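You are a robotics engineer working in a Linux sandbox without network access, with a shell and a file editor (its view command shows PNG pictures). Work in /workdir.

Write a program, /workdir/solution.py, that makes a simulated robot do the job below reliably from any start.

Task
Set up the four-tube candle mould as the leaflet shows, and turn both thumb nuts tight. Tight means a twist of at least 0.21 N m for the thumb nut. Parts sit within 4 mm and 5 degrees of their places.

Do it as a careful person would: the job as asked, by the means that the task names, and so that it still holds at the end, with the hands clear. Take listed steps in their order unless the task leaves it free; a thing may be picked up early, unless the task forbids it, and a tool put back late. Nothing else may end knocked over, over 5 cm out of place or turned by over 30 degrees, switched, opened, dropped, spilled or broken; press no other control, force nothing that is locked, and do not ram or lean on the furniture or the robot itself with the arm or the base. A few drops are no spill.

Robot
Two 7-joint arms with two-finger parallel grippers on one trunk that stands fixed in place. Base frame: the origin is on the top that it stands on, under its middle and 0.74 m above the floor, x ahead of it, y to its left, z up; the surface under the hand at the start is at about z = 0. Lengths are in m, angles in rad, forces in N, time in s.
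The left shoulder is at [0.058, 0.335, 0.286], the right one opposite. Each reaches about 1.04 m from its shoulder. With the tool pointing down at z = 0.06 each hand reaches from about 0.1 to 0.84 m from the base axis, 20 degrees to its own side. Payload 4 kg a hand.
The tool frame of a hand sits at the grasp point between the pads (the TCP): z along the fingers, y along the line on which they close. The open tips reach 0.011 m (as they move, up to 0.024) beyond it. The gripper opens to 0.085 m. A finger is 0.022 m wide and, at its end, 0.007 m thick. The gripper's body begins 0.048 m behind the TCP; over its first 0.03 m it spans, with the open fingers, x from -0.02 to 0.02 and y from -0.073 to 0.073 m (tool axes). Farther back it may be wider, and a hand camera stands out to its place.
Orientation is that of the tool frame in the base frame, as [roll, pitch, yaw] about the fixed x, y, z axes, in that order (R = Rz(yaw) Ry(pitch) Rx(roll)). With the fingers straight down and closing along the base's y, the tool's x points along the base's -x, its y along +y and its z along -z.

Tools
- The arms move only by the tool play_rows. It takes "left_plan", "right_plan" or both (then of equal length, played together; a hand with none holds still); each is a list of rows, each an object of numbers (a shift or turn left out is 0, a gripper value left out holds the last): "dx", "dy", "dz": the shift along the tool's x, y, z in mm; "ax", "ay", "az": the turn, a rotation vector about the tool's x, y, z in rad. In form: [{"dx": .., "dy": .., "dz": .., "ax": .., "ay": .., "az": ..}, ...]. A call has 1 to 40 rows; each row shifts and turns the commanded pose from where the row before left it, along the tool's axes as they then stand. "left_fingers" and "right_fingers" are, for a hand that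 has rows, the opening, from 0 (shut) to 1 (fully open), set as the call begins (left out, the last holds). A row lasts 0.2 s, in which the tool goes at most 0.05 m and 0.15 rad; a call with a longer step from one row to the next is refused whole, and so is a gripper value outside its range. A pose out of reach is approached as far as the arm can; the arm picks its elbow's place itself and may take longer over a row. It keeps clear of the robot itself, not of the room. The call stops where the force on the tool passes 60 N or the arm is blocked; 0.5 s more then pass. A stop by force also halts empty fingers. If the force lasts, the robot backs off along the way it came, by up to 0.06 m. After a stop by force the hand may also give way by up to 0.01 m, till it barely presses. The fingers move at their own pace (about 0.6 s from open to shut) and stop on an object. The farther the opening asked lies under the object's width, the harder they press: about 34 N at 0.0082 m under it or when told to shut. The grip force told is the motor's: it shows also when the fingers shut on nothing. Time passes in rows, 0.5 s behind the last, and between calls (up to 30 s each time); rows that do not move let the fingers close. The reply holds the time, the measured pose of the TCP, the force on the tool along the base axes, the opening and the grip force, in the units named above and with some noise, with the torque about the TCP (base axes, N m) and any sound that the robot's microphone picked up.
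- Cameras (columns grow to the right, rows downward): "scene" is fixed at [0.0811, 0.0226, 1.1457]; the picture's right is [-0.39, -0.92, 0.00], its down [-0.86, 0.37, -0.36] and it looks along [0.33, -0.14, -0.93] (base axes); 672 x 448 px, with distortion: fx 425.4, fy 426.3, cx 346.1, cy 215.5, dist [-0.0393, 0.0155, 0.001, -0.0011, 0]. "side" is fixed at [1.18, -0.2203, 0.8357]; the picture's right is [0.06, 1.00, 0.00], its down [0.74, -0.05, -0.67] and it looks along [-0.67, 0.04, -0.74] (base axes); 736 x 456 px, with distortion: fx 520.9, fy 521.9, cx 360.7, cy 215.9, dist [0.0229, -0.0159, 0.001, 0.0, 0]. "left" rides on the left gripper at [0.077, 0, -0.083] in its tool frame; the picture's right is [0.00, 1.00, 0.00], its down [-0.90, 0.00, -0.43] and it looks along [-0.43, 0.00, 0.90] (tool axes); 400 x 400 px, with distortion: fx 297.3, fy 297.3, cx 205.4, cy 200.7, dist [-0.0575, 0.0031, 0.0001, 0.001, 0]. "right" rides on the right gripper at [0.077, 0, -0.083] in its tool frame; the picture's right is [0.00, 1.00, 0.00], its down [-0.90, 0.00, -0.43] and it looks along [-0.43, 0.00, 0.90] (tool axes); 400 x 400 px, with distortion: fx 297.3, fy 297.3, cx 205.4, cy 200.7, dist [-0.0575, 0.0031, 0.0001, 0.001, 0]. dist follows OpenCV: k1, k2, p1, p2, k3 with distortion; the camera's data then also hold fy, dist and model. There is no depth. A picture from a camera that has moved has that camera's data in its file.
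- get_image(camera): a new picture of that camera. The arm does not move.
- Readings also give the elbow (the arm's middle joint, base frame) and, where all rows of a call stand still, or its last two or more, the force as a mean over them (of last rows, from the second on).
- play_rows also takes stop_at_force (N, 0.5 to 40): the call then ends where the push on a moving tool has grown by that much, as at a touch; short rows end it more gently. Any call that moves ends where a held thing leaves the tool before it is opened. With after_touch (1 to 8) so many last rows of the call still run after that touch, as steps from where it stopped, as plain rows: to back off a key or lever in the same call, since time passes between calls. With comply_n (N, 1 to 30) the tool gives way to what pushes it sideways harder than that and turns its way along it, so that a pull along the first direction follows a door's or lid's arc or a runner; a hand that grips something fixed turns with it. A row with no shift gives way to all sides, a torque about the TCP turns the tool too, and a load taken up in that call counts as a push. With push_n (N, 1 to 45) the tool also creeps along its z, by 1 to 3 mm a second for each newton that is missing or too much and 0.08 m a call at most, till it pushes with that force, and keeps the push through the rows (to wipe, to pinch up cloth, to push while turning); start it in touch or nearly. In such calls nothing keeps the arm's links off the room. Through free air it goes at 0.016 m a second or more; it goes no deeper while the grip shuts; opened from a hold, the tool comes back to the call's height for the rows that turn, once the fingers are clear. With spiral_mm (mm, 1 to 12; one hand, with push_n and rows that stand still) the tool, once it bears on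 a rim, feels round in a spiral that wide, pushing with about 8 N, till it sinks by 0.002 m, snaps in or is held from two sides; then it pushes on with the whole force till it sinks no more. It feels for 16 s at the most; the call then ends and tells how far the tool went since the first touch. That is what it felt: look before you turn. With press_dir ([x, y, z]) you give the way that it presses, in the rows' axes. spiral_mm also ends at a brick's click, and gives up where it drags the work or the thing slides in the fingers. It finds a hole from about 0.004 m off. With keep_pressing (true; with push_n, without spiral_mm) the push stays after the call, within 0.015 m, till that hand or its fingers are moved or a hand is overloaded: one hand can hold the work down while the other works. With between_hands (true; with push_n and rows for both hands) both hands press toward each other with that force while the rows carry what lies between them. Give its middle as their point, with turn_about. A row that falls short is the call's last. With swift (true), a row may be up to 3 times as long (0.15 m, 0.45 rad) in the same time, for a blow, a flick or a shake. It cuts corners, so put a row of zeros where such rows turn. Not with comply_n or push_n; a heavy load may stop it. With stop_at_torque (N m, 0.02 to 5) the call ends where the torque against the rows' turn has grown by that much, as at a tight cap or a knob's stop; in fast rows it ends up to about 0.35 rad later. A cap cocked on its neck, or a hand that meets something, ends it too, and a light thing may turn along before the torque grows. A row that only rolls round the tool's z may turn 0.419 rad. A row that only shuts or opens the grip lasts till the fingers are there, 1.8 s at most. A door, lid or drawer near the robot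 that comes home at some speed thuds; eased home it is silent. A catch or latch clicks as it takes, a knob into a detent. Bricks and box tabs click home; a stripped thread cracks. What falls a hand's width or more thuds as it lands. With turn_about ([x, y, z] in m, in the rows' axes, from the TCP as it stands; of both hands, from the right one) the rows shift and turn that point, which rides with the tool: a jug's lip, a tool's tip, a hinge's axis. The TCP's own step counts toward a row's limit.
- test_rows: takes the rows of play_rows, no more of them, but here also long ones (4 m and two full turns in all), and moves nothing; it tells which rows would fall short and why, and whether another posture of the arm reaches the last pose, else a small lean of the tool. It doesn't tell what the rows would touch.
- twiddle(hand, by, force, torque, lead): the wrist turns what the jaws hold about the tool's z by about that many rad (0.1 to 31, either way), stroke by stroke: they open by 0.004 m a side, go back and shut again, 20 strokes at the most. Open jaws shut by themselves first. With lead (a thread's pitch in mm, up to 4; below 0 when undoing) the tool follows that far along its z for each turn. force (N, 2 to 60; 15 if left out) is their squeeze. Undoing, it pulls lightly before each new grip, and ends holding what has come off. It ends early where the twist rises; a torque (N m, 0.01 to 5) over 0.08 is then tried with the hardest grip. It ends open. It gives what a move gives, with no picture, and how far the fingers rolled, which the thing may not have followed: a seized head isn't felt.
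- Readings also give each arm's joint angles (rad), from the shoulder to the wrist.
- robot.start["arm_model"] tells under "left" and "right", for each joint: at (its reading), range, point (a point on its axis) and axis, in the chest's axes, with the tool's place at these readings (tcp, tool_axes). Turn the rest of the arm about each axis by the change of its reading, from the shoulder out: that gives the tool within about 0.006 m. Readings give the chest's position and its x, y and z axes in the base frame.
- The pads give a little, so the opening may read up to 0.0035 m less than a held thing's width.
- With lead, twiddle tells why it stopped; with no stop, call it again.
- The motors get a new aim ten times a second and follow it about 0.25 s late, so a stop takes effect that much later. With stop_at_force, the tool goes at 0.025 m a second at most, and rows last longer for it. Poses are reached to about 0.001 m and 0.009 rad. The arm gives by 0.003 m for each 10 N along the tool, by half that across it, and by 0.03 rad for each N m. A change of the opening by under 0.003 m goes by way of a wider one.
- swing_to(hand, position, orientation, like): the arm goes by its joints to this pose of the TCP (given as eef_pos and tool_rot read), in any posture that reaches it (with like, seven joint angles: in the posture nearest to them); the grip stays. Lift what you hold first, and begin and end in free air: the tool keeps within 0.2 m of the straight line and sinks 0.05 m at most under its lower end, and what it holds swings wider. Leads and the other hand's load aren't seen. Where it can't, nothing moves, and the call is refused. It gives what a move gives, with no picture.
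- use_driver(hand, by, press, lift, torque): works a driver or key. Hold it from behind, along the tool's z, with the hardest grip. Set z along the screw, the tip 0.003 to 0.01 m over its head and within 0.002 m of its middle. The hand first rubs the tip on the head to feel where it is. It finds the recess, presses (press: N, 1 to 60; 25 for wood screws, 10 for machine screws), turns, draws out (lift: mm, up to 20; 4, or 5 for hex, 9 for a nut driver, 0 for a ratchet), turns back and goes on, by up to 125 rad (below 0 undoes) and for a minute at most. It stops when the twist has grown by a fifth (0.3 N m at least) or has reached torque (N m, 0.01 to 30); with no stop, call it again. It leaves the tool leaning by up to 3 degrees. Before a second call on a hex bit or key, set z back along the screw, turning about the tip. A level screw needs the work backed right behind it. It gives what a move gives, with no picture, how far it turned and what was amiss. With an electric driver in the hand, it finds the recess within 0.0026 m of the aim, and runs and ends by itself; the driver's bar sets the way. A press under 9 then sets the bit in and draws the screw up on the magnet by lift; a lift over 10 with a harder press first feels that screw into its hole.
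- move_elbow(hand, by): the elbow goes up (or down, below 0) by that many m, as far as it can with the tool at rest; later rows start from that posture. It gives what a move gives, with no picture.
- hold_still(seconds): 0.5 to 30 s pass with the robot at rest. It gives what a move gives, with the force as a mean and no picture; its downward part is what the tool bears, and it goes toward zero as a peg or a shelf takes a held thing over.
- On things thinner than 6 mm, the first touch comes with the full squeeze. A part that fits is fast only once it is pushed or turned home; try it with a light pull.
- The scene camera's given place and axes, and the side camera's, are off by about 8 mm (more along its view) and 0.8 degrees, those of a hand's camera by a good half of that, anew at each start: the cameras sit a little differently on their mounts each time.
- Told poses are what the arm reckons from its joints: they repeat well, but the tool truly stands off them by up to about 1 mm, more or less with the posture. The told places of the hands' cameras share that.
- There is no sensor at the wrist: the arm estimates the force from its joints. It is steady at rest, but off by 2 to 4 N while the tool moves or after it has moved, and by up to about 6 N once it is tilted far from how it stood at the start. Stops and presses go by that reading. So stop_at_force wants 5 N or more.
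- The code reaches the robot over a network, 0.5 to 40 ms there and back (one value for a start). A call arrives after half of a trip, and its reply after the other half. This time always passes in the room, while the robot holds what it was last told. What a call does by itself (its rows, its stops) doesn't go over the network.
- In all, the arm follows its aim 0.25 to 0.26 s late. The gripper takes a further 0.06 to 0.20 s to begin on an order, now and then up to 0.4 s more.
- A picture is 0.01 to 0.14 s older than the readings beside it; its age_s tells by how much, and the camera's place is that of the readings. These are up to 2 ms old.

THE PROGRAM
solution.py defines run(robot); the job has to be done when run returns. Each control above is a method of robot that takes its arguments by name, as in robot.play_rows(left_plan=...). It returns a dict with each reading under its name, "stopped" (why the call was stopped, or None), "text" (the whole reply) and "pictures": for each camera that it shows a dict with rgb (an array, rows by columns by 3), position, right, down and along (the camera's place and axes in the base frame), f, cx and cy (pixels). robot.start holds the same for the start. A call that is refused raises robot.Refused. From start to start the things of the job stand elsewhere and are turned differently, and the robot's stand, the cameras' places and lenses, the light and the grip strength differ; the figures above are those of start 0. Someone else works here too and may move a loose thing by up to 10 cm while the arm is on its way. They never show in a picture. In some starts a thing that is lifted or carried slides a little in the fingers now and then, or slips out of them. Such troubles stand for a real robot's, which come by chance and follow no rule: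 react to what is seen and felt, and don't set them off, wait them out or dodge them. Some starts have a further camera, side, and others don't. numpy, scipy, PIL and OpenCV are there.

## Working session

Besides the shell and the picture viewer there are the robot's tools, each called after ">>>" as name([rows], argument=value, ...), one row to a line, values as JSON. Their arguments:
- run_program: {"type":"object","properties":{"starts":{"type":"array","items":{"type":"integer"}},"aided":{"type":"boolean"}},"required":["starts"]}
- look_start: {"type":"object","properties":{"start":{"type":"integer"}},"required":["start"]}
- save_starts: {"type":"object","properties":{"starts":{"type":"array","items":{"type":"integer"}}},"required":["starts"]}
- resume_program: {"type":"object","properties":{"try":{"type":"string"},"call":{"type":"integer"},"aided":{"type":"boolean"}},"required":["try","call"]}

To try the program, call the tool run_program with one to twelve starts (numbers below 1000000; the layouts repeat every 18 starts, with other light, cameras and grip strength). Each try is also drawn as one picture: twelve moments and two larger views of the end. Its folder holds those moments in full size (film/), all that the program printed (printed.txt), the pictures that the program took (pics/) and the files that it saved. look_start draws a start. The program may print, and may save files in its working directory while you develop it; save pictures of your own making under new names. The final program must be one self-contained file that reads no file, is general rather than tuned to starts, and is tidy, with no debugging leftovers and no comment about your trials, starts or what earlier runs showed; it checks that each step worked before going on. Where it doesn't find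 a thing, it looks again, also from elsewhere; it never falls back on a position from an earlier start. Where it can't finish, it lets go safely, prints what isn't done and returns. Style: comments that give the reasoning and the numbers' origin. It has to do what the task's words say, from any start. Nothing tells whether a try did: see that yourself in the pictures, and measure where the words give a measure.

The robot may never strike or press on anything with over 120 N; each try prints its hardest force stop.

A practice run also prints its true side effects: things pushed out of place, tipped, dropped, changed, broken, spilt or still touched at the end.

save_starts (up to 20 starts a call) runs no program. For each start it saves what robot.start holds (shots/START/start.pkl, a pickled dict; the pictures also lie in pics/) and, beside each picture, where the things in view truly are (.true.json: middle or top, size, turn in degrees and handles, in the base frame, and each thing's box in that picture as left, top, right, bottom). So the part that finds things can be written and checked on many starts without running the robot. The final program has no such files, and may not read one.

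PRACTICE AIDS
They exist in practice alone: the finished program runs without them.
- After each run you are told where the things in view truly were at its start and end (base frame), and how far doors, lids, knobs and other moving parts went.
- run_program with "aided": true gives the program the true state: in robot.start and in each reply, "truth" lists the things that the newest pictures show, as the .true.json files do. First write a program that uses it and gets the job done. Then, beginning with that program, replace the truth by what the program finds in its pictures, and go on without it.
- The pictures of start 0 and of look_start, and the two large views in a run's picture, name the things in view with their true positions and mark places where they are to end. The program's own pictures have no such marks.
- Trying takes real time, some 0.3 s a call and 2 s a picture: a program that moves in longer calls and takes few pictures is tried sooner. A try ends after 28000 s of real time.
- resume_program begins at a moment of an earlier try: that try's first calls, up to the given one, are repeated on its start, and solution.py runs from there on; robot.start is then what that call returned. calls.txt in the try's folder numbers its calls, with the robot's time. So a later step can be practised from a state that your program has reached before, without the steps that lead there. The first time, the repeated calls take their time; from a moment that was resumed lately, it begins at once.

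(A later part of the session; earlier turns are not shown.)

```bash
cd /workdir/dev; wc -l src/*; cat src/30_arm.py
```

```text
  147 src/00_geometry.py
  334 src/10_vision.py
  475 src/20_things.py
  259 src/30_arm.py
  550 src/40_job.py
 1765 total


FULL_GAP = 0.085
PAD = 0.015


def hand_boxes(gap):
    tip, y = np.interp(gap, [0, 0.025, 0.051, FULL_GAP], [0.024, 0.0234, 0.0202, 0.011]), gap / 2
    return np.array([[(-0.011, 0.011), (y, y + 0.008), (tip - 0.06, tip)],
                     [(-0.011, 0.011), (y, y + 0.015), (tip - 0.06, tip - 0.017)],
                     [(-0.02, 0.018), (y, y + 0.045), (-0.075, tip - 0.047)],
                     [(-0.025, 0.025), (0, 0.073), (-0.08, -0.046)],
                     [(0.02, 0.105), (0, 0.035), (-0.13, -0.066)],
                     [(-0.052, 0.052), (0, 0.06), (-0.36, -0.078)]])


def halves(boxes, step=1.0):
    return [box(*sides, step) * [1, mirror, 1] for sides in boxes for mirror in (1, -1)]


def fingers(gap):
    return halves(hand_boxes(gap)[:3])


PAD_EDGES = [(np.linspace(*ends, 8) * [1, side, 1])[::side] for side in (1, -1) for ends in (
    ((0.011, 0.0443, -0.013), (0.011, 0.0443, 0.009)),
    ((0.008, 0.04275, 0.0113), (-0.008, 0.04275, 0.0113)),
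    ((-0.011, 0.04275, 0.009), (-0.011, 0.04275, -0.013)))]
HAND_BULK = np.vstack(halves(hand_boxes(FULL_GAP)[3:] + [-0.015, 0.015], 0.04))


def clearance(tool, gap, cloud):
    local = tool.inverse()(cloud)
    local[:, 1] = abs(local[:, 1])
    local = local[(abs(local[:, 0] - 0.025) < 0.09) & (local[:, 1] < 0.1) & (local[:, 2] < 0.035)][:, None]
    boxes = hand_boxes(gap)
    outside = np.maximum(np.maximum(boxes[..., 0] - local, local - boxes[..., 1]), 0)
    return np.linalg.norm(outside, axis=2).min(initial=0.01)


class Arm:
    NEAR, FAR = 0.255, 0.712

    def __init__(self, robot, name, space):
        self.robot, self.name, self.space = robot, name, space
        model = robot.start["arm_model"][name]
        chest = Pose(robot.start["chest position"], np.array(robot.start["chest axes"]).T)
        self.zero, self.limits = np.array(model["at"]), np.array(model["range"])
        self.points, self.axes = chest(model["point"]), np.array(model["axis"]) @ chest.rot.T
        self.home = chest @ Pose(model["tcp"], np.array(model["tool_axes"]).T)
        stretched, points, axes = self.forward(np.zeros(7))
        self.stretched, self.sense = stretched.rot, np.sign(axes.sum(1))
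        self.shoulder = at(points[0], points[1][2])
        self.upper, self.fore = norm(points[3] - points[1]), norm(points[5] - points[3])
        self.hand = norm(stretched.pos - points[5])
        self.mount = np.zeros(6)
        self.part, self.hold, self.width = None, None, 0.0
        self.failed = []
        self.read(robot.start)
        self.aim = self.tool
        self.lens = self.tool.inverse() @ View(robot.start["pictures"][name]).told

    def forward(self, q):
        moved, points, axes = Pose(np.zeros(3)), [], []
        for axis, point, angle in zip(self.axes, self.points, q - self.zero):
            points.append(moved(point))
            axes.append(moved.rot @ axis)
            step = turn(axis * angle)
            moved = moved @ Pose(point - step @ point, step)
        return moved @ self.home, np.array(points), np.array(axes)

    def wrist(self, tool):
        return tool.pos - self.hand * tool.axis - self.shoulder

    def reaches(self, tool):
        return self.NEAR - 0.001 < norm(self.wrist(tool)) < self.FAR + 0.001

    def within_reach(self, tool):
        wrist = self.wrist(tool)
        radius = norm(wrist[:2])
        least, most = [np.sqrt(max(span ** 2 - wrist[2] ** 2, 0.01)) for span in (self.NEAR, self.FAR)]
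        return tool.shifted(unit(at(wrist, 0)) * (np.clip(radius, least, most) - radius))

    def inverse(self, tool):
        wrist = self.wrist(tool)
        span = norm(wrist)
        cos = (span ** 2 - self.upper ** 2 - self.fore ** 2) / (2 * self.upper * self.fore)
        if abs(cos) > 0.97:
            return None
        bend = np.arccos(cos)
        lift = np.arccos(wrist[2] / span) - np.arcsin(self.fore * np.sin(bend) / span)
        swivel = np.interp(heading(wrist), [0.0, 0.8], [0.5, -0.3]) if self.name == "right" else 0.0
        q = np.array([heading(wrist), lift, -swivel, bend, 0, 0, 0]) * self.sense
        free = [0, 1, 3]
        for _ in range(5):
            straight, points, axes = self.forward(q)
            miss = self.shoulder + wrist - points[5]
            if norm(miss) < 0.001:
                break
            jacobian = np.cross(axes[free], points[5] - points[free]).T
            q[free] += np.clip(np.linalg.lstsq(jacobian, miss, rcond=1e-3)[0], -0.4, 0.4)
        else:
            return None
        rest = self.stretched @ straight.rot.T @ tool.rot @ self.stretched.T
        a, b = np.arctan2(rest[1, 2], rest[0, 2]), np.arccos(np.clip(rest[2, 2], -1, 1))
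        c = np.arctan2(rest[2, 1], -rest[2, 0])
        if abs(a) > 2.0:
            a, b, c = wrap(a + np.pi), -b, wrap(c + np.pi)
        q[4:] = np.array([a, b, c]) * self.sense[4:]
        return q if ((q > self.limits[:, 0] + 0.04) & (q < self.limits[:, 1] - 0.04)).all() else None

    def strain(self, tool):
        q = self.inverse(tool) if self.reaches(tool) else None
        if q is None or max(abs(q[4]), abs(q[6])) > 2.75:
            return np.inf
        cost = 0.2 * q[6] ** 2 + 0.2 * q[4] ** 2
        bulk = tool(HAND_BULK)
        for column, top in ((self.shoulder, 0.3), (self.shoulder * [1, -1, 1], 0.6)):
            room = np.linalg.norm(bulk[bulk[:, 2] < top, :2] - column[:2], axis=1).min(initial=1.0)
            cost += (max(0.0, 0.11 - room) / 0.02) ** 2
        cost += 3 * sum(apart(tool.pos, other.pos) < 0.05 and norm(tool.rot - other.rot) < 0.5 for other in self.failed)
        if self.name == "right":
            cost += 20 * max(0.0, -0.2 - q[0]) + 20 * max(0.0, 0.15 - q[1])
        else:
            cost += (max(0.0, -0.15 - tool(-UP * self.hand)[1]) / 0.02) ** 2
        return cost

    def vantage(self, target, distance, twist=0.0, side=0.0, out=0.0):
        bearing = heading(target - self.shoulder)
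        options = []
        for slant in np.linspace(-0.7, 0.7, 15):
            tip = turn(about_z(bearing) @ [side, -slant, 0])
            rot = tip @ attitude(bearing + twist, 0.35)
            tool = Pose(target + tip[:, 2] * distance - rot @ self.lens.pos, rot)
            tool = tool.shifted(tip[:, 2] * max(0.0, TALL - tool.pos[2]) / tip[2, 2])
            cramped = 20 * max(0.0, 0.25 - norm(self.wrist(tool)[:2]))
            options.append((self.strain(tool) + cramped + 5 * (slant - out) ** 2, tool, slant))
        return min(options, key=lambda option: option[0])

    def vantages(self, target):
        first, last = [self.vantage(target, 0.44, side=side) for side in (-0.24, 0.24)]
        others = [self.vantage(target, 0.44, out=first[2] + change) for change in (-0.4, 0.4)]
        return first, min(others, key=lambda option: option[0] - 5 * abs(option[2] - first[2])), last

    def read(self, reply):
        rot = Rotation.from_euler("xyz", reply[self.name + "_tool_rot"]).as_matrix()
        self.tool = Pose(reply[self.name + "_eef_pos"], rot)
        self.q = np.array(reply[self.name + "_joint angles"])
        self.gap = reply[self.name + "_finger_gap"]

    def command(self, control, aim, **arguments):
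        try:
            reply = getattr(self.robot, control)(**arguments)
        except self.robot.Refused as refusal:
            raise Refusal(f"the {self.name} arm refused a move ({refusal})") from refusal
        self.read(reply)
        self.aim = self.tool if reply["stopped"] or aim is None else aim
        if self.part:
            self.part.pose = self.tool @ self.hold
            if self.gap < max(0.0015, self.width - 0.0045) or self.gap > self.width + 0.004:
                name, self.part = self.part.name, None
                raise Trouble(f"the {name} is not between the fingers")
        return reply

    def follow(self, path, step=0.03, still=0, gap=None, **options):
        rows, aim = [], self.aim
        for target in path:
            shift, spin = target.pos - aim.pos, turn_of(aim.rot.T @ target.rot)
            count = int(np.ceil(max(norm(shift) / step, norm(spin) / 0.12, 1)))
            for i in range(count):
                local = shift @ aim.rot @ turn(spin * i / count) * 1000
                rows.append(dict(zip(("dx", "dy", "dz", "ax", "ay", "az"), (np.append(local, spin) / count).tolist())))
            aim = target
        options[self.name + "_plan"] = rows + [{"dz": 0.0}] * still
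        if gap is not None:
            options[self.name + "_fingers"] = float(np.clip(gap / FULL_GAP, 0, 1))
        return self.command("play_rows", None if "push_n" in options else aim, **options)["stopped"]

    def move(self, path, **options):
        stopped = self.follow(path, **options)
        if stopped:
            raise Trouble(f"the {self.name} arm was stopped ({stopped})")

    def feel(self, tool, force=7):
        return self.follow([tool], step=0.005, stop_at_force=force)

    def set_gap(self, gap):
        self.follow([], still=3, gap=gap)

    def plumb(self, tool, **options):
        count = int(abs(tool.pos[2] - self.aim.pos[2]) / 0.027) + 2
        self.move([self.within_reach(tool.at_height(z))
                   for z in np.linspace(self.aim.pos[2], tool.pos[2], count)], **options)

    def above(self, tool, level=CLEAR):
        bodies = halves(hand_boxes(0.0))
        if self.part:
            bodies += [self.hold(solid) for solid in self.part.solids]
        lowest = min(tool(body)[:, 2].min() for body in bodies)
        return tool.shifted(UP * max(0.0, level - lowest, 0.36 - tool(-UP * self.hand)[2]))

    def rise(self, level=CLEAR):
        top = self.above(self.aim, level)
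        if top.pos[2] > self.aim.pos[2] + 0.003:
            self.plumb(top)

    def swing(self, tool, like=None, halvings=2):
        like = self.inverse(tool) if like is None else like
        if like is None:
            raise Trouble(f"a pose is out of the {self.name} arm's reach")
        try:
            stopped = self.command("swing_to", tool, hand=self.name, position=tool.pos.tolist(), like=like.tolist(),
                                   orientation=Rotation.from_matrix(tool.rot).as_euler("xyz").tolist())["stopped"]
        except Refusal:
            if not halvings:
                self.failed.append(tool)
                raise
            half = (self.q + like) / 2
            between = Pose((self.aim.pos + tool.pos) / 2, self.forward(half)[0].rot)
            self.swing(self.within_reach(self.above(between, TALL)), half, halvings - 1)
            return self.swing(tool, like, halvings - 1)
        if stopped:
            raise Trouble(f"the {self.name} arm was stopped ({stopped})")

    def travel(self, tool):
        lane = np.linspace(at(self.aim.pos, 0), at(tool.pos, 0), 12)[:, None] + circle(0.04, CLEAR, n=8)
        level = TALL if self.space.doubt(lane.reshape(-1, 3)) or self.aim.axis[2] > -0.6 else CLEAR
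        self.rise(level)
        self.swing(self.within_reach(self.above(tool, level)))
        if self.aim.pos[2] > self.above(tool).pos[2] + 0.003:
            self.plumb(self.above(tool))

    def park(self):
        bearing, radius = (-0.22, 0.53) if self.name == "right" else (0.7, 0.34)
        rest = Pose(at(self.shoulder, 0.36) + about_z(bearing)[:, 0] * radius, attitude(bearing))
        if norm(rest.pos - self.tool.pos) < 0.01:
            return
        if self.q[1] * self.sense[1] < 0 and abs(self.q[2]) > 1.0:
            spin = self.q[0] * self.sense[0]
            between = np.array([spin, 0, wrap(bearing - spin), 1.55, 0, 1.59, self.q[6] * self.sense[6]]) * self.sense
            self.swing(self.forward(between)[0], between)
        self.travel(rest)

    def look(self):
        view = View(self.robot.get_image(camera=self.name)["pictures"][self.name])
        view.tool, view.told = self.tool, self.tool @ self.lens
        view.remount(self.mount)
        view.covered = view.shadow([self.tool(body) for body in fingers(self.gap)])
        return view

    def take(self, part, grip):
        self.set_gap(0.0)
        miss = self.tool.inverse()((part.pose @ grip).pos)
        self.part, self.hold, self.width = part, Pose(miss * [1, 0, 1]) @ grip.inverse(), part.jaws(grip)[0]
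        self.follow([], still=1)

    def release(self):
        self.part = None
        self.set_gap(self.gap + 0.014)
```

```bash
cd /workdir/dev; sed -n 1,420p src/40_job.py
```

```text
STEPS = (Pin, Tube, Spacer, Plate, Nut)
AHEAD = (0.47, 0.0)
MEETING = np.array([0.42, 0.0, 0.41])
BACK = Pose(-UP * 0.1)
PITCH = 0.00125
RUN = 38.0
HOPS = np.vstack([np.zeros((2, 3)), circle(1, 0, n=6), circle(2, 0, n=10)])


def from_above(grip):
    return grip.axis[2] < -0.75


class Job:
    def __init__(self, robot):
        self.robot = robot
        self.space = Space()
        self.arms = [Arm(robot, name, self.space) for name in ("left", "right")]
        self.base = None
        self.parts, self.pegs = [], []
        self.leads, self.attempts = [], {}
        self.cluttered = False
        self.ground = None
        self.origins = {}
        self.tight = set()

    def things(self):
        return [self.base] + self.parts + self.pegs

    def vacant(self, kind):
        return [seat for seat in kind.seats if all(part.seat is not seat for part in self.parts)]

    def wanted(self):
        return [kind for kind in STEPS if self.vacant(kind)]

    def other(self, arm):
        return self.arms[arm is self.arms[0]]

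    def use(self, arm):
        if arm is not self.arm:
            self.arm.park()
            self.arm = arm
        return arm

    def overview(self):
        for arm in self.arms[::-1]:
            arm.park()
        cameras = [name for name in ("scene", "side") if name in self.robot.start["pictures"]]
        views = [View(self.robot.get_image(camera=name)["pictures"][name]) for name in cameras]
        for view in views:
            self.space.carve(view)
        return views

    def in_range(self, place):
        return place[0] > 0.05 and apart(place, AHEAD) < 0.55

    def table_places(self):
        cells = self.space.cells[::12, ::12, 0][self.space.free[::12, ::12, 0]]
        return sorted(filter(self.in_range, cells), key=lambda cell: apart(cell, AHEAD))

    def view_from(self, arm, tool):
        self.use(arm).travel(tool)
        if arm.gap < 0.08:
            arm.set_gap(FULL_GAP)
        view = arm.look()
        self.space.carve(view)
        return view

    def views_of(self, place):
        options = {arm: arm.vantages(at(place, 0.02)) for arm in self.arms}
        costs = {arm: sum(cost for cost, _, _ in options[arm]) + 1.5 * (arm is not self.arm) for arm in self.arms}
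        arm = min(costs, key=costs.get)
        try:
            return [self.view_from(arm, tool) for _, tool, _ in options[arm] if costs[arm] < 15]
        except Trouble:
            return []

    def spot_base(self):
        for place in [None] + self.table_places():
            for view in self.overview() if place is None else self.views_of(place):
                for pose in slabs(view, "green", 0.015, 0.28, 0.08):
                    if self.in_range(pose.pos):
                        return pose.at_height(0)
        raise Trouble("the mould base is nowhere to be seen")

    def calibrate(self, arm):
        arm.mount, views = np.zeros(6), []
        for distance, twist, side, out, aside in ((0.45, 0, 0, 0, 0), (0.37, 1.4, 0.2, 0, 0.07),
                                                  (0.36, 0, -0.2, -0.35, -0.09), (0.37, -1.4, 0, 0, 0),
                                                  (0.35, 0, 0, 0.2, 0.09)):
            across = about_z(heading(self.base.pose.pos - arm.shoulder) + twist)[:, 1]
            target = self.base.pose(UP * BASE_TOP) + across * aside
            views.append(self.view_from(arm, arm.vantage(target, distance, twist, side, out)[1]))
            if len(views) == 1:
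                self.base.pose = (slabs(views[0], "green", 0.017, 0.28, 0.08) or [self.spot_base()])[0].at_height(0)
        studs = self.base.bodies()[1:]
        pose = fit(views, self.base.edges, self.base.pose, [0.01, 0.01, 0.0005, 0, 0, 0.05] + [0.005] * 3 + [0.01] * 3,
                   (18, 14, 10, 7, 5, 3, 2, 1.5), studs, mount=arm.mount)
        if support(views, self.base.edges, pose, studs)[0] < 0.7:
            raise Trouble(f"the {arm.name} hand's pictures of the base do not agree")
        self.base.pose = pose.at_height(0)

    def place_base(self, pose):
        self.base.pose = pose
        for part in self.parts:
            if part.seat:
                part.pose = pose @ part.seat

    def track_base(self, views):
        known = self.base.pose
        seen = (pose for view in views for pose in slabs(view, "green", 0.017, 0.28, 0.08))
        for guess in chain([known], seen):
            self.place_base(Pose(at(guess.pos, 0), about_z(wrap(guess.yaw - known.yaw, np.pi)) @ known.rot))
            found = self.base.refit(views, self.parts, 0.003 if guess is known else 0.02)
            self.place_base(self.base.pose if found else known)
            if found:
                return True
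        return False

    def survey(self, place):
        views = self.views_of(place)
        if not views:
            return
        if apart(place, self.base.pose.pos) < 0.2:
            self.track_base(views)
        survey = self.ground = Survey(views, place)
        self.parts = [part for part in self.parts if part.seat or not survey.covers(part.middle())]
        guesses = [kind(pose) for kind in self.wanted() for pose in kind.guesses(survey)]
        for kind in self.wanted()[:1]:
            places = [self.base.pose @ seat for seat in self.vacant(kind)]
            guesses += map(kind, chain(places, kind.fallen(survey, places)))
        seen = [part for part in guesses if survey.covers(part.middle()) and self.confirm(part, views)]
        for part in sorted(seen, key=lambda part: (isinstance(part, Pin), -part.score)):
            if not any(part.excludes(other) for other in self.parts):
                self.parts.append(part)
                part.seat = next((seat for seat in self.vacant(type(part)) if part.sits(self.base.pose @ seat)), None)

    def confirm(self, part, views):
        others = [other for other in self.parts if apart(other.middle(), part.middle()) > 0.02]
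        if not part.refit(views, others, 0.006, (-0.01, 0.009), 0.2 * (part.pose.tilt > 0.1)):
            return False
        doubt = self.space.doubt(part.middle() + circle(0.03, 0, n=8))
        part.score *= part.tint(views)
        sunk = -part.lowest()
        part.settle()
        return (doubt < 0.7 and part.score > part.least + 0.3 * doubt and sunk < 0.006 + 0.01 * np.sin(part.pose.tilt)
                and part.lowest() < (STUD_TOP + 0.01 if self.on_base(part) else 0.035))

    def on_base(self, part):
        points = self.base.pose.inverse()(np.vstack(part.bodies()))
        return (abs(points[:, :2]) < (0.145, 0.045)).all(1).any()

    def hints(self, views):
        places, around = [], circle(0.03, 0.02, n=8)
        for colour, least, most in (("blue", 0.15, 0.36), ("red", 0.035, 0.32), ("brass", 0.015, 0.07)):
            spots = [pose.pos for view in views for length, width, area, pose in view.patches(colour, 0.015)
                     if least < width and length < most and area > 0.4 * length * width]
            for spot in sorted(filter(self.in_range, spots), key=lambda spot: apart(spot, self.arm.shoulder)):
                if self.space.doubt(spot + around) < 0.4 and all(apart(spot, place) > 0.17 for place in places):
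                    places.append(spot)
        return places

    def search(self):
        while self.leads:
            yield self.leads.pop(0)
        yield from self.hints(self.overview())
        yield self.base.pose.pos
        yield from self.table_places()

    def find(self, kind):
        def rank(part):
            failures = sum(apart(part.middle(), place) < 0.02 for place in self.attempts[kind])
            return failures // 2, not self.on_base(part), not part.upright(), apart(part.pose.pos, self.base.pose.pos)

        places = self.search()
        while self.vacant(kind):
            best = min((part for part in self.parts if isinstance(part, kind) and not part.seat), key=rank, default=None)
            place = None if best and not rank(best)[0] else next(places, None)
            if place is not None:
                self.survey(place)
            elif best:
                return best
            else:
                raise Trouble(f"no {kind.name} is to be seen")

    def effort(self, arm, tool, gap, cloud):
        if not (arm.reaches(tool) and arm.reaches(tool.shifted(UP * 0.035))):
            return np.inf
        bulk = tool(HAND_BULK)
        room = clearance(tool, gap, cloud) if bulk[:, 2].min() > -0.005 else 0.0
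        if room < 0.001:
            return np.inf
        strain = max(arm.strain(tool), arm.strain(arm.within_reach(tool.at_height(0.32))))
        return strain + (max(0.0, 0.007 - room) / 0.002) ** 2 + 200 * self.space.doubt(bulk)

    def cloud(self, part):
        return np.vstack([body for thing in self.things() if thing is not part for body in thing.bodies()])

    def plan_put(self, arm, part, grip, goals):
        options, cloud = [(np.inf, None)], self.cloud(part)
        for place, spin in product(goals, part.spins()):
            goal = place @ Pose(np.zeros(3), about_z(spin))
            tool = goal @ grip
            top = tool.shifted(UP * (CLEAR + 0.005 - goal.pos[2]))
            if (goal.tilt < 0.1 or not spin) and (arm.reaches(top) or apart(goal.pos, self.base.pose.pos) > 0.13):
                options.append((self.effort(arm, tool, part.jaws(grip)[0] + 0.014, cloud), goal))
        return min(options, key=lambda option: option[0])

    def picks(self, part):
        around, picks = np.vstack([self.cloud(part)] + part.bodies()), []
        for (pose, grip, dislike), arm in product(part.grips(), self.arms):
            tool = pose @ grip
            top = tool.shifted(UP * (CLEAR - part.pose.pos[2]))
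            cost = self.effort(arm, tool, part.jaws(grip)[1], around) + 30 * apart(arm.within_reach(top).pos, top.pos)
            picks.append((cost + dislike + 0.5 * (arm is not self.arm), arm, pose, grip))
        return sorted((pick for pick in picks if pick[0] < 40), key=lambda pick: pick[0])

    def plan(self, part, place):
        least, best, tried = np.inf, None, set()
        for cost, arm, pose, grip in self.picks(part):
            key = (arm, *np.round([grip.rot[2, 0] * 20, grip.rot[2, 2] * 20, grip.pos[2] * 100]))
            if cost < least and not (part.round and key in tried):
                tried.add(key)
                putter, last = (arm, grip) if from_above(grip) else (self.other(arm), next(part.counter_grips(grip), None))
                cost += min(self.plan_put(putter, part, last, [place])[0], 40) if last else np.inf
                if cost < least:
                    least, best = cost, (arm, pose, grip)
        if not best:
            raise Trouble(f"the {part.name} cannot be taken as it lies")
        return best

    def examine(self, nut):
        picks, views = self.picks(nut), []
        for _, arm, pose, grip in picks:
            tool = (pose @ grip).shifted(UP * 0.035)
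            fresh = all(norm((tool @ arm.lens).pos - view.camera.pos) > 0.1 for view in views)
            if arm is picks[0][1] and fresh and len(views) < 3:
                self.use(arm).travel(tool)
                arm.set_gap(nut.opening)
                arm.plumb(tool)
                views.append(arm.look())
        rivals = [Nut(pose) for pose in chain([nut.pose], nut.attitudes(nut.pose(UP * 0.009)))]
        for rival in rivals:
            rival.least = 0.3
        rivals = [rival for rival in rivals if self.confirm(rival, views) and rival.faces_agree(views)]
        if not rivals:
            raise Trouble("it is not clear how the thumb nut lies")
        nut.pose = max(rivals, key=lambda rival: rival.score).pose

    def fetch(self, arm, part, grip):
        opening = part.jaws(grip)[1]
        self.use(arm).travel(part.pose @ grip)
        arm.set_gap(opening)
        for _ in range(2):
            known = part.pose
            seen = part.refit([arm.look()], [other for other in self.parts if not other.seat], 0.005)
            part.pose = part.pose.shifted(known.axis * (known.axis @ (known.pos - part.pose.pos)))
            tool = part.pose @ grip
            tips = min(tool(body)[:, 2].min() for body in fingers(opening))
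            arm.plumb(tool.shifted(UP * (part.highest() + 0.012 - tips)))
        if not seen:
            raise Trouble(f"the {part.name} is not where it was seen")
        if arm.feel(tool):
            if arm.tool.pos[2] > tool.pos[2] + part.under + 0.01:
                raise Trouble(f"the fingers met something over the {part.name}")
            arm.move([arm.aim.shifted(UP * 0.002)])
        if part.pose.tilt < 0.1 and part.length > 0.1 and 0.005 < part.lowest() < 0.015 and not self.on_base(part):
            self.pegs.append(Peg(Pose(at(part.pose.pos, BOARD))))
        self.origins.setdefault(type(part), []).append(part.pose)
        arm.take(part, grip)
        arm.plumb(arm.aim.shifted(UP * 0.025), step=0.008)
        arm.rise()

    def check_hold(self, view):
        arm, part = self.arm, self.arm.part
        seen = part.refit_held(view)
        arm.hold = arm.tool.inverse() @ part.pose
        return seen

    def take_aim(self, seat):
        view, part = self.arm.look(), self.arm.part
        if not part.target and not self.track_base([view]):
            raise Trouble("the base is not where it was seen")
        seen = self.check_hold(view)
        if part.target:
            expected = (self.base.pose @ seat).at_height(0)
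            target = part.target(expected)
            view.covered |= part.silhouette(view)
            in_sight = view.shows(view.project(np.vstack(target.bodies()))).mean()
            if in_sight > 0.15 and target.refit([view], [], 0.006, yaw=0.0):
                self.place_base(self.base.pose.shifted(target.pose.pos - expected.pos))
            elif in_sight > 0.4:
                raise Trouble(f"there is no {target.name} under the {part.name}")
        return seen

    def insert(self, arm, part, seat):
        def over(height, aside=0.0):
            return (self.base.pose @ seat.shifted(aside)).at_height(height) @ arm.hold.inverse()

        if isinstance(part, Pin):
            sides = [np.array([0, y, 0]) for y in (-0.007, 0.007)]
            aside = max(sides, key=lambda side: clearance(over(BASE_TOP, side), part.width, self.cloud(part)))
            arm.travel(over(CLEAR, aside))
            self.track_base([arm.look()])
            arm.move([over(CLEAR, aside)])
            if not arm.feel(over(0.005, aside)):
                raise Trouble("the wick pin does not meet the base")
            arm.hold = arm.tool.inverse() @ part.pose.at_height(BASE_TOP)
            arm.move([over(part.entry, aside)])
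        else:
            self.check_hold(arm.look())
            arm.travel(over(CLEAR))
            self.take_aim(seat)
            arm.move([over(part.pose.pos[2])])
            if arm.feel(over(part.entry)):
                arm.move([arm.aim.shifted(UP * 0.008)])
        for tries, aside in enumerate(HOPS * part.play):
            if tries in (0, 1, 8) and not self.take_aim(seat) and tries == 8:
                raise Trouble(f"the {part.name} is not seen in the hand")
            arm.move([over((arm.aim @ arm.hold).pos[2], aside)])
            if not arm.feel(over(seat.pos[2] - part.high - 0.008, aside), part.push):
                raise Trouble(f"the {part.name} meets nothing at its place")
            if part.pose.pos[2] < seat.pos[2] + part.high:
                return
            arm.move([arm.aim.shifted(UP * 0.008)])
        raise Trouble(f"the {part.name} does not go into its place")

    def in_place(self, part, seat, views):
        part.pose = self.base.pose @ seat
        return self.confirm(part, views) and part.sits(self.base.pose @ seat)

    def inspect(self, part, seat):
        views = self.views_of(self.base.pose(seat.pos / 2))
        self.track_base(views)
        return self.in_place(part, seat, views)

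    def install(self, part, seat):
        if isinstance(part, Nut):
            self.examine(part)
        arm, part.pose, grip = self.plan(part, self.base.pose @ seat)
        arm.failed.append(part.pose @ grip)
        self.fetch(arm, part, grip)
        arm.failed.pop()
        if not from_above(grip):
            self.hand_over(part)
        if self.cluttered:
            raise Trouble(f"the {part.name} has to wait till the mould is checked")
        arm = self.arm
        cost, goal = self.plan_put(arm, part, arm.hold.inverse(), [self.base.pose @ seat])
        if cost > 40:
            raise Trouble(f"the {part.name} cannot be put in as it is held")
        self.insert(arm, part, self.base.pose.inverse() @ goal)
        arm.release()
        arm.plumb(arm.above(arm.aim), step=0.015)
        if not self.inspect(part, seat):
            raise Trouble(f"the {part.name} does not sit in its place")
        part.seat = seat

    def set_down(self, goal):
        arm, part = self.arm, self.arm.part
        arm.travel(goal @ arm.hold.inverse())
        self.check_hold(arm.look())
        tool = goal @ arm.hold.inverse()
        arm.plumb(tool.shifted(UP * 0.06))
        arm.feel(tool.shifted(-UP * 0.012))
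        arm.release()
        arm.plumb(arm.above(arm.aim), step=0.015)

    def rests(self, part):
        origins = self.origins[type(part)]
        if not part.round:
            yield origins[:1]
        for radius in (0.09, 0.06, 0.035) if part.round else (0.14,):
            yield [Pose(spot) for spot in self.ground.clearings(radius) if self.in_range(spot)]
        yield origins[-1:]

    def plan_meeting(self, giver, taker):
        options = []
        for grip in giver.part.counter_grips(giver.hold.inverse()):
            for rot in Rotation.random(600, random_state=0).as_matrix():
                tools = {giver: Pose(MEETING, rot), taker: Pose(MEETING, rot) @ giver.hold @ grip}
                inward = min(-tool.axis[1] * np.sign(arm.shoulder[1]) for arm, tool in tools.items())
                if inward > 0.3 and min(tool(HAND_BULK)[:, 2].min() for tool in tools.values()) > TALL:
                    strain = sum(max(arm.strain(tool), arm.strain(tool @ BACK)) for arm, tool in tools.items())
                    options.append((strain - 4 * inward, tools, grip))
        if not options:
            raise Trouble(f"the {giver.part.name} cannot be passed on as it is held")
        return min(options, key=lambda option: option[0])[1:]

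    def hand_over(self, part):
        giver, taker = self.arm, self.other(self.arm)
        tools, grip = self.plan_meeting(giver, taker)
        giver.rise(TALL if part.round else MEETING[2])
        giver.swing(tools[giver])
        taker.set_gap(part.width + 0.03)
        try:
            taker.swing(tools[taker] @ BACK)
            if taker.feel(tools[taker]):
                raise Trouble(f"the second hand met something before the {part.name}")
            taker.take(part, grip)
            self.arm = taker
        finally:
            idle = self.other(self.arm)
            idle.release()
            if norm(idle.tool.pos - tools[idle].pos) < 0.09:
                idle.move([tools[idle] @ BACK], step=0.01)
            idle.park()

    def let_go(self):
        arm, part = self.arm, self.arm.part
        if part:
            options = [self.plan_put(arm, part, arm.hold.inverse(), goals) for goals in self.rests(part)]
            for goal in [goal for cost, goal in options if cost < 20]:
                with suppress(Trouble):
                    if arm.part:
                        self.set_down(goal)
        with suppress(Trouble):
```

```bash
cd /workdir/dev; sed -n '421,$p' src/40_job.py
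```

```text
            if arm.part:
                arm.feel(arm.aim.shifted(-UP * min(part.lowest() + 0.005, 0.19)))
        arm.release()
        arm.rise()

    def forget(self, *parts):
        self.parts = [part for part in self.parts if part not in parts]

    def review(self):
        for _ in range(2):
            views = self.views_of(self.base.pose.pos)
            self.track_base(views)
            seated = [part for part in self.parts if part.seat]
            doubts = [part for part in seated if not any(other.covers(part) for other in seated)
                      and not self.in_place(part, part.seat, views) and not self.inspect(part, part.seat)]
            strays = [part for part in self.parts if not part.seat and type(part) in self.wanted()[:1]]
            self.cluttered = bool(doubts) and any(map(self.on_base, strays))
            if self.cluttered or not doubts:
                return
            self.forget(*doubts)
            self.survey(self.base.pose.pos)

    def recover(self, part, trouble):
        print(f"Looking again: {trouble}.")
        self.let_go()
        self.forget(part)
        self.survey(part.middle())
        if apart(part.middle(), self.base.pose.pos) > 0.2:
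            self.survey(self.base.pose.pos)
        self.review()

    def assemble(self):
        self.attempts = {kind: [] for kind in STEPS}
        while self.wanted():
            kind = self.wanted()[0]
            part = self.find(kind)
            if part is None:
                continue
            if len(self.attempts[kind]) >= len(kind.seats) + 7:
                raise Trouble(f"too many attempts at a {kind.name}")
            self.attempts[kind].append(part.middle())
            choose = min if self.on_base(part) else max
            seat = choose(self.vacant(kind), key=lambda seat: apart(self.base.pose(seat.pos), part.pose.pos))
            try:
                self.install(part, seat)
            except Trouble as trouble:
                self.recover(part, trouble)

    def plan_turning(self, nut):
        def cost(option):
            arm, azimuth = option
            sweep = [Pose(nut.pose(UP * 0.02), attitude(azimuth - angle)) for angle in np.linspace(0, np.pi, 7)]
            doubt = max(self.space.doubt(tool(HAND_BULK)) for tool in sweep)
            stretch = max(0.0, norm(arm.wrist(sweep[0])) - 0.67)
            first, last = arm.inverse(sweep[0]), arm.inverse(sweep[-1])
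            if first is None or last is None or (last[6] - first[6]) * arm.sense[6] < 0:
                return np.inf
            return arm.strain(sweep[3]) + 200 * doubt + 100 * stretch + 2 * (arm.name == "right")

        return min(((arm, azimuth) for arm in self.arms for azimuth in nut.spins()), key=cost)

    def screw(self, nut):
        if not self.inspect(nut, nut.seat):
            raise Trouble("the thumb nut does not sit on its stud")
        arm, azimuth = self.plan_turning(nut)
        self.use(arm).travel(Pose(nut.pose.pos, attitude(azimuth)))
        arm.set_gap(0.043)
        nut.refit([arm.look()], [], 0.002)
        tool = Pose(nut.pose(UP * 0.0255), attitude(azimuth))
        arm.plumb(tool.shifted(UP * 0.02))
        if arm.feel(tool) and arm.tool.pos[2] > tool.pos[2] + 0.006:
            raise Trouble("the fingers met something over the thumb nut")
        reply = arm.command("twiddle", None, hand=arm.name, by=float(np.clip(RUN + 2 - nut.turned, 3, 15)),
                            lead=PITCH * 1000, torque=float(np.interp(nut.turned - RUN, [3, 9], [0.31, 0.24])))
        nut.turned += reply["fingers rolled"]
        firm = "torque asked" in (reply["stopped"] or "")
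        if firm and nut.turned < RUN / 2 and nut.pose.pos[2] > nut.seat.pos[2] - 0.003:
            arm.command("twiddle", None, hand=arm.name, by=-max(nut.turned, 1.0), lead=-PITCH * 1000, torque=0.4)
            raise Trouble("the thumb nut binds before it is down")
        arm.plumb(arm.above(arm.aim), step=0.015)
        return firm

    def tighten(self, seat):
        self.tight.discard(seat)
        for _ in range(8):
            self.assemble()
            nut = next(part for part in self.parts if part.seat is seat)
            try:
                if self.screw(nut):
                    return self.tight.add(seat)
            except Trouble as trouble:
                self.recover(nut, trouble)
        raise Trouble("a thumb nut does not come tight")

    def work(self):
        self.base = Base(persist(self.spot_base))
        views = self.overview()
        for arm in self.arms:
            persist(self.calibrate, arm)
        self.leads = self.hints(views)
        persist(self.assemble)
        for seat in Nut.seats * 2:
            persist(self.tighten, seat)

    def undone(self):
        missing = [f"{len(self.vacant(kind))} x {kind.name} not in place" for kind in STEPS if self.vacant(kind)]
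        loose = len(Nut.seats) - len(self.tight)
        return missing + [f"{loose} x thumb nut not tight"] * bool(loose)


def persist(step, *arguments):
    try:
        return step(*arguments)
    except Trouble as trouble:
        print(f"Trying once more: {trouble}.")
        return step(*arguments)


def run(robot):
    job = Job(robot)
    try:
        job.work()
    except Trouble as trouble:
        print(f"Stopped: {trouble}.")
        with suppress(Trouble):
            job.let_go()
    with suppress(Trouble):
        job.arm.park()
    undone = job.undone()
    print(f"Not done: {', '.join(undone)}." if undone else "The mould is set up and both thumb nuts are tight.")
```

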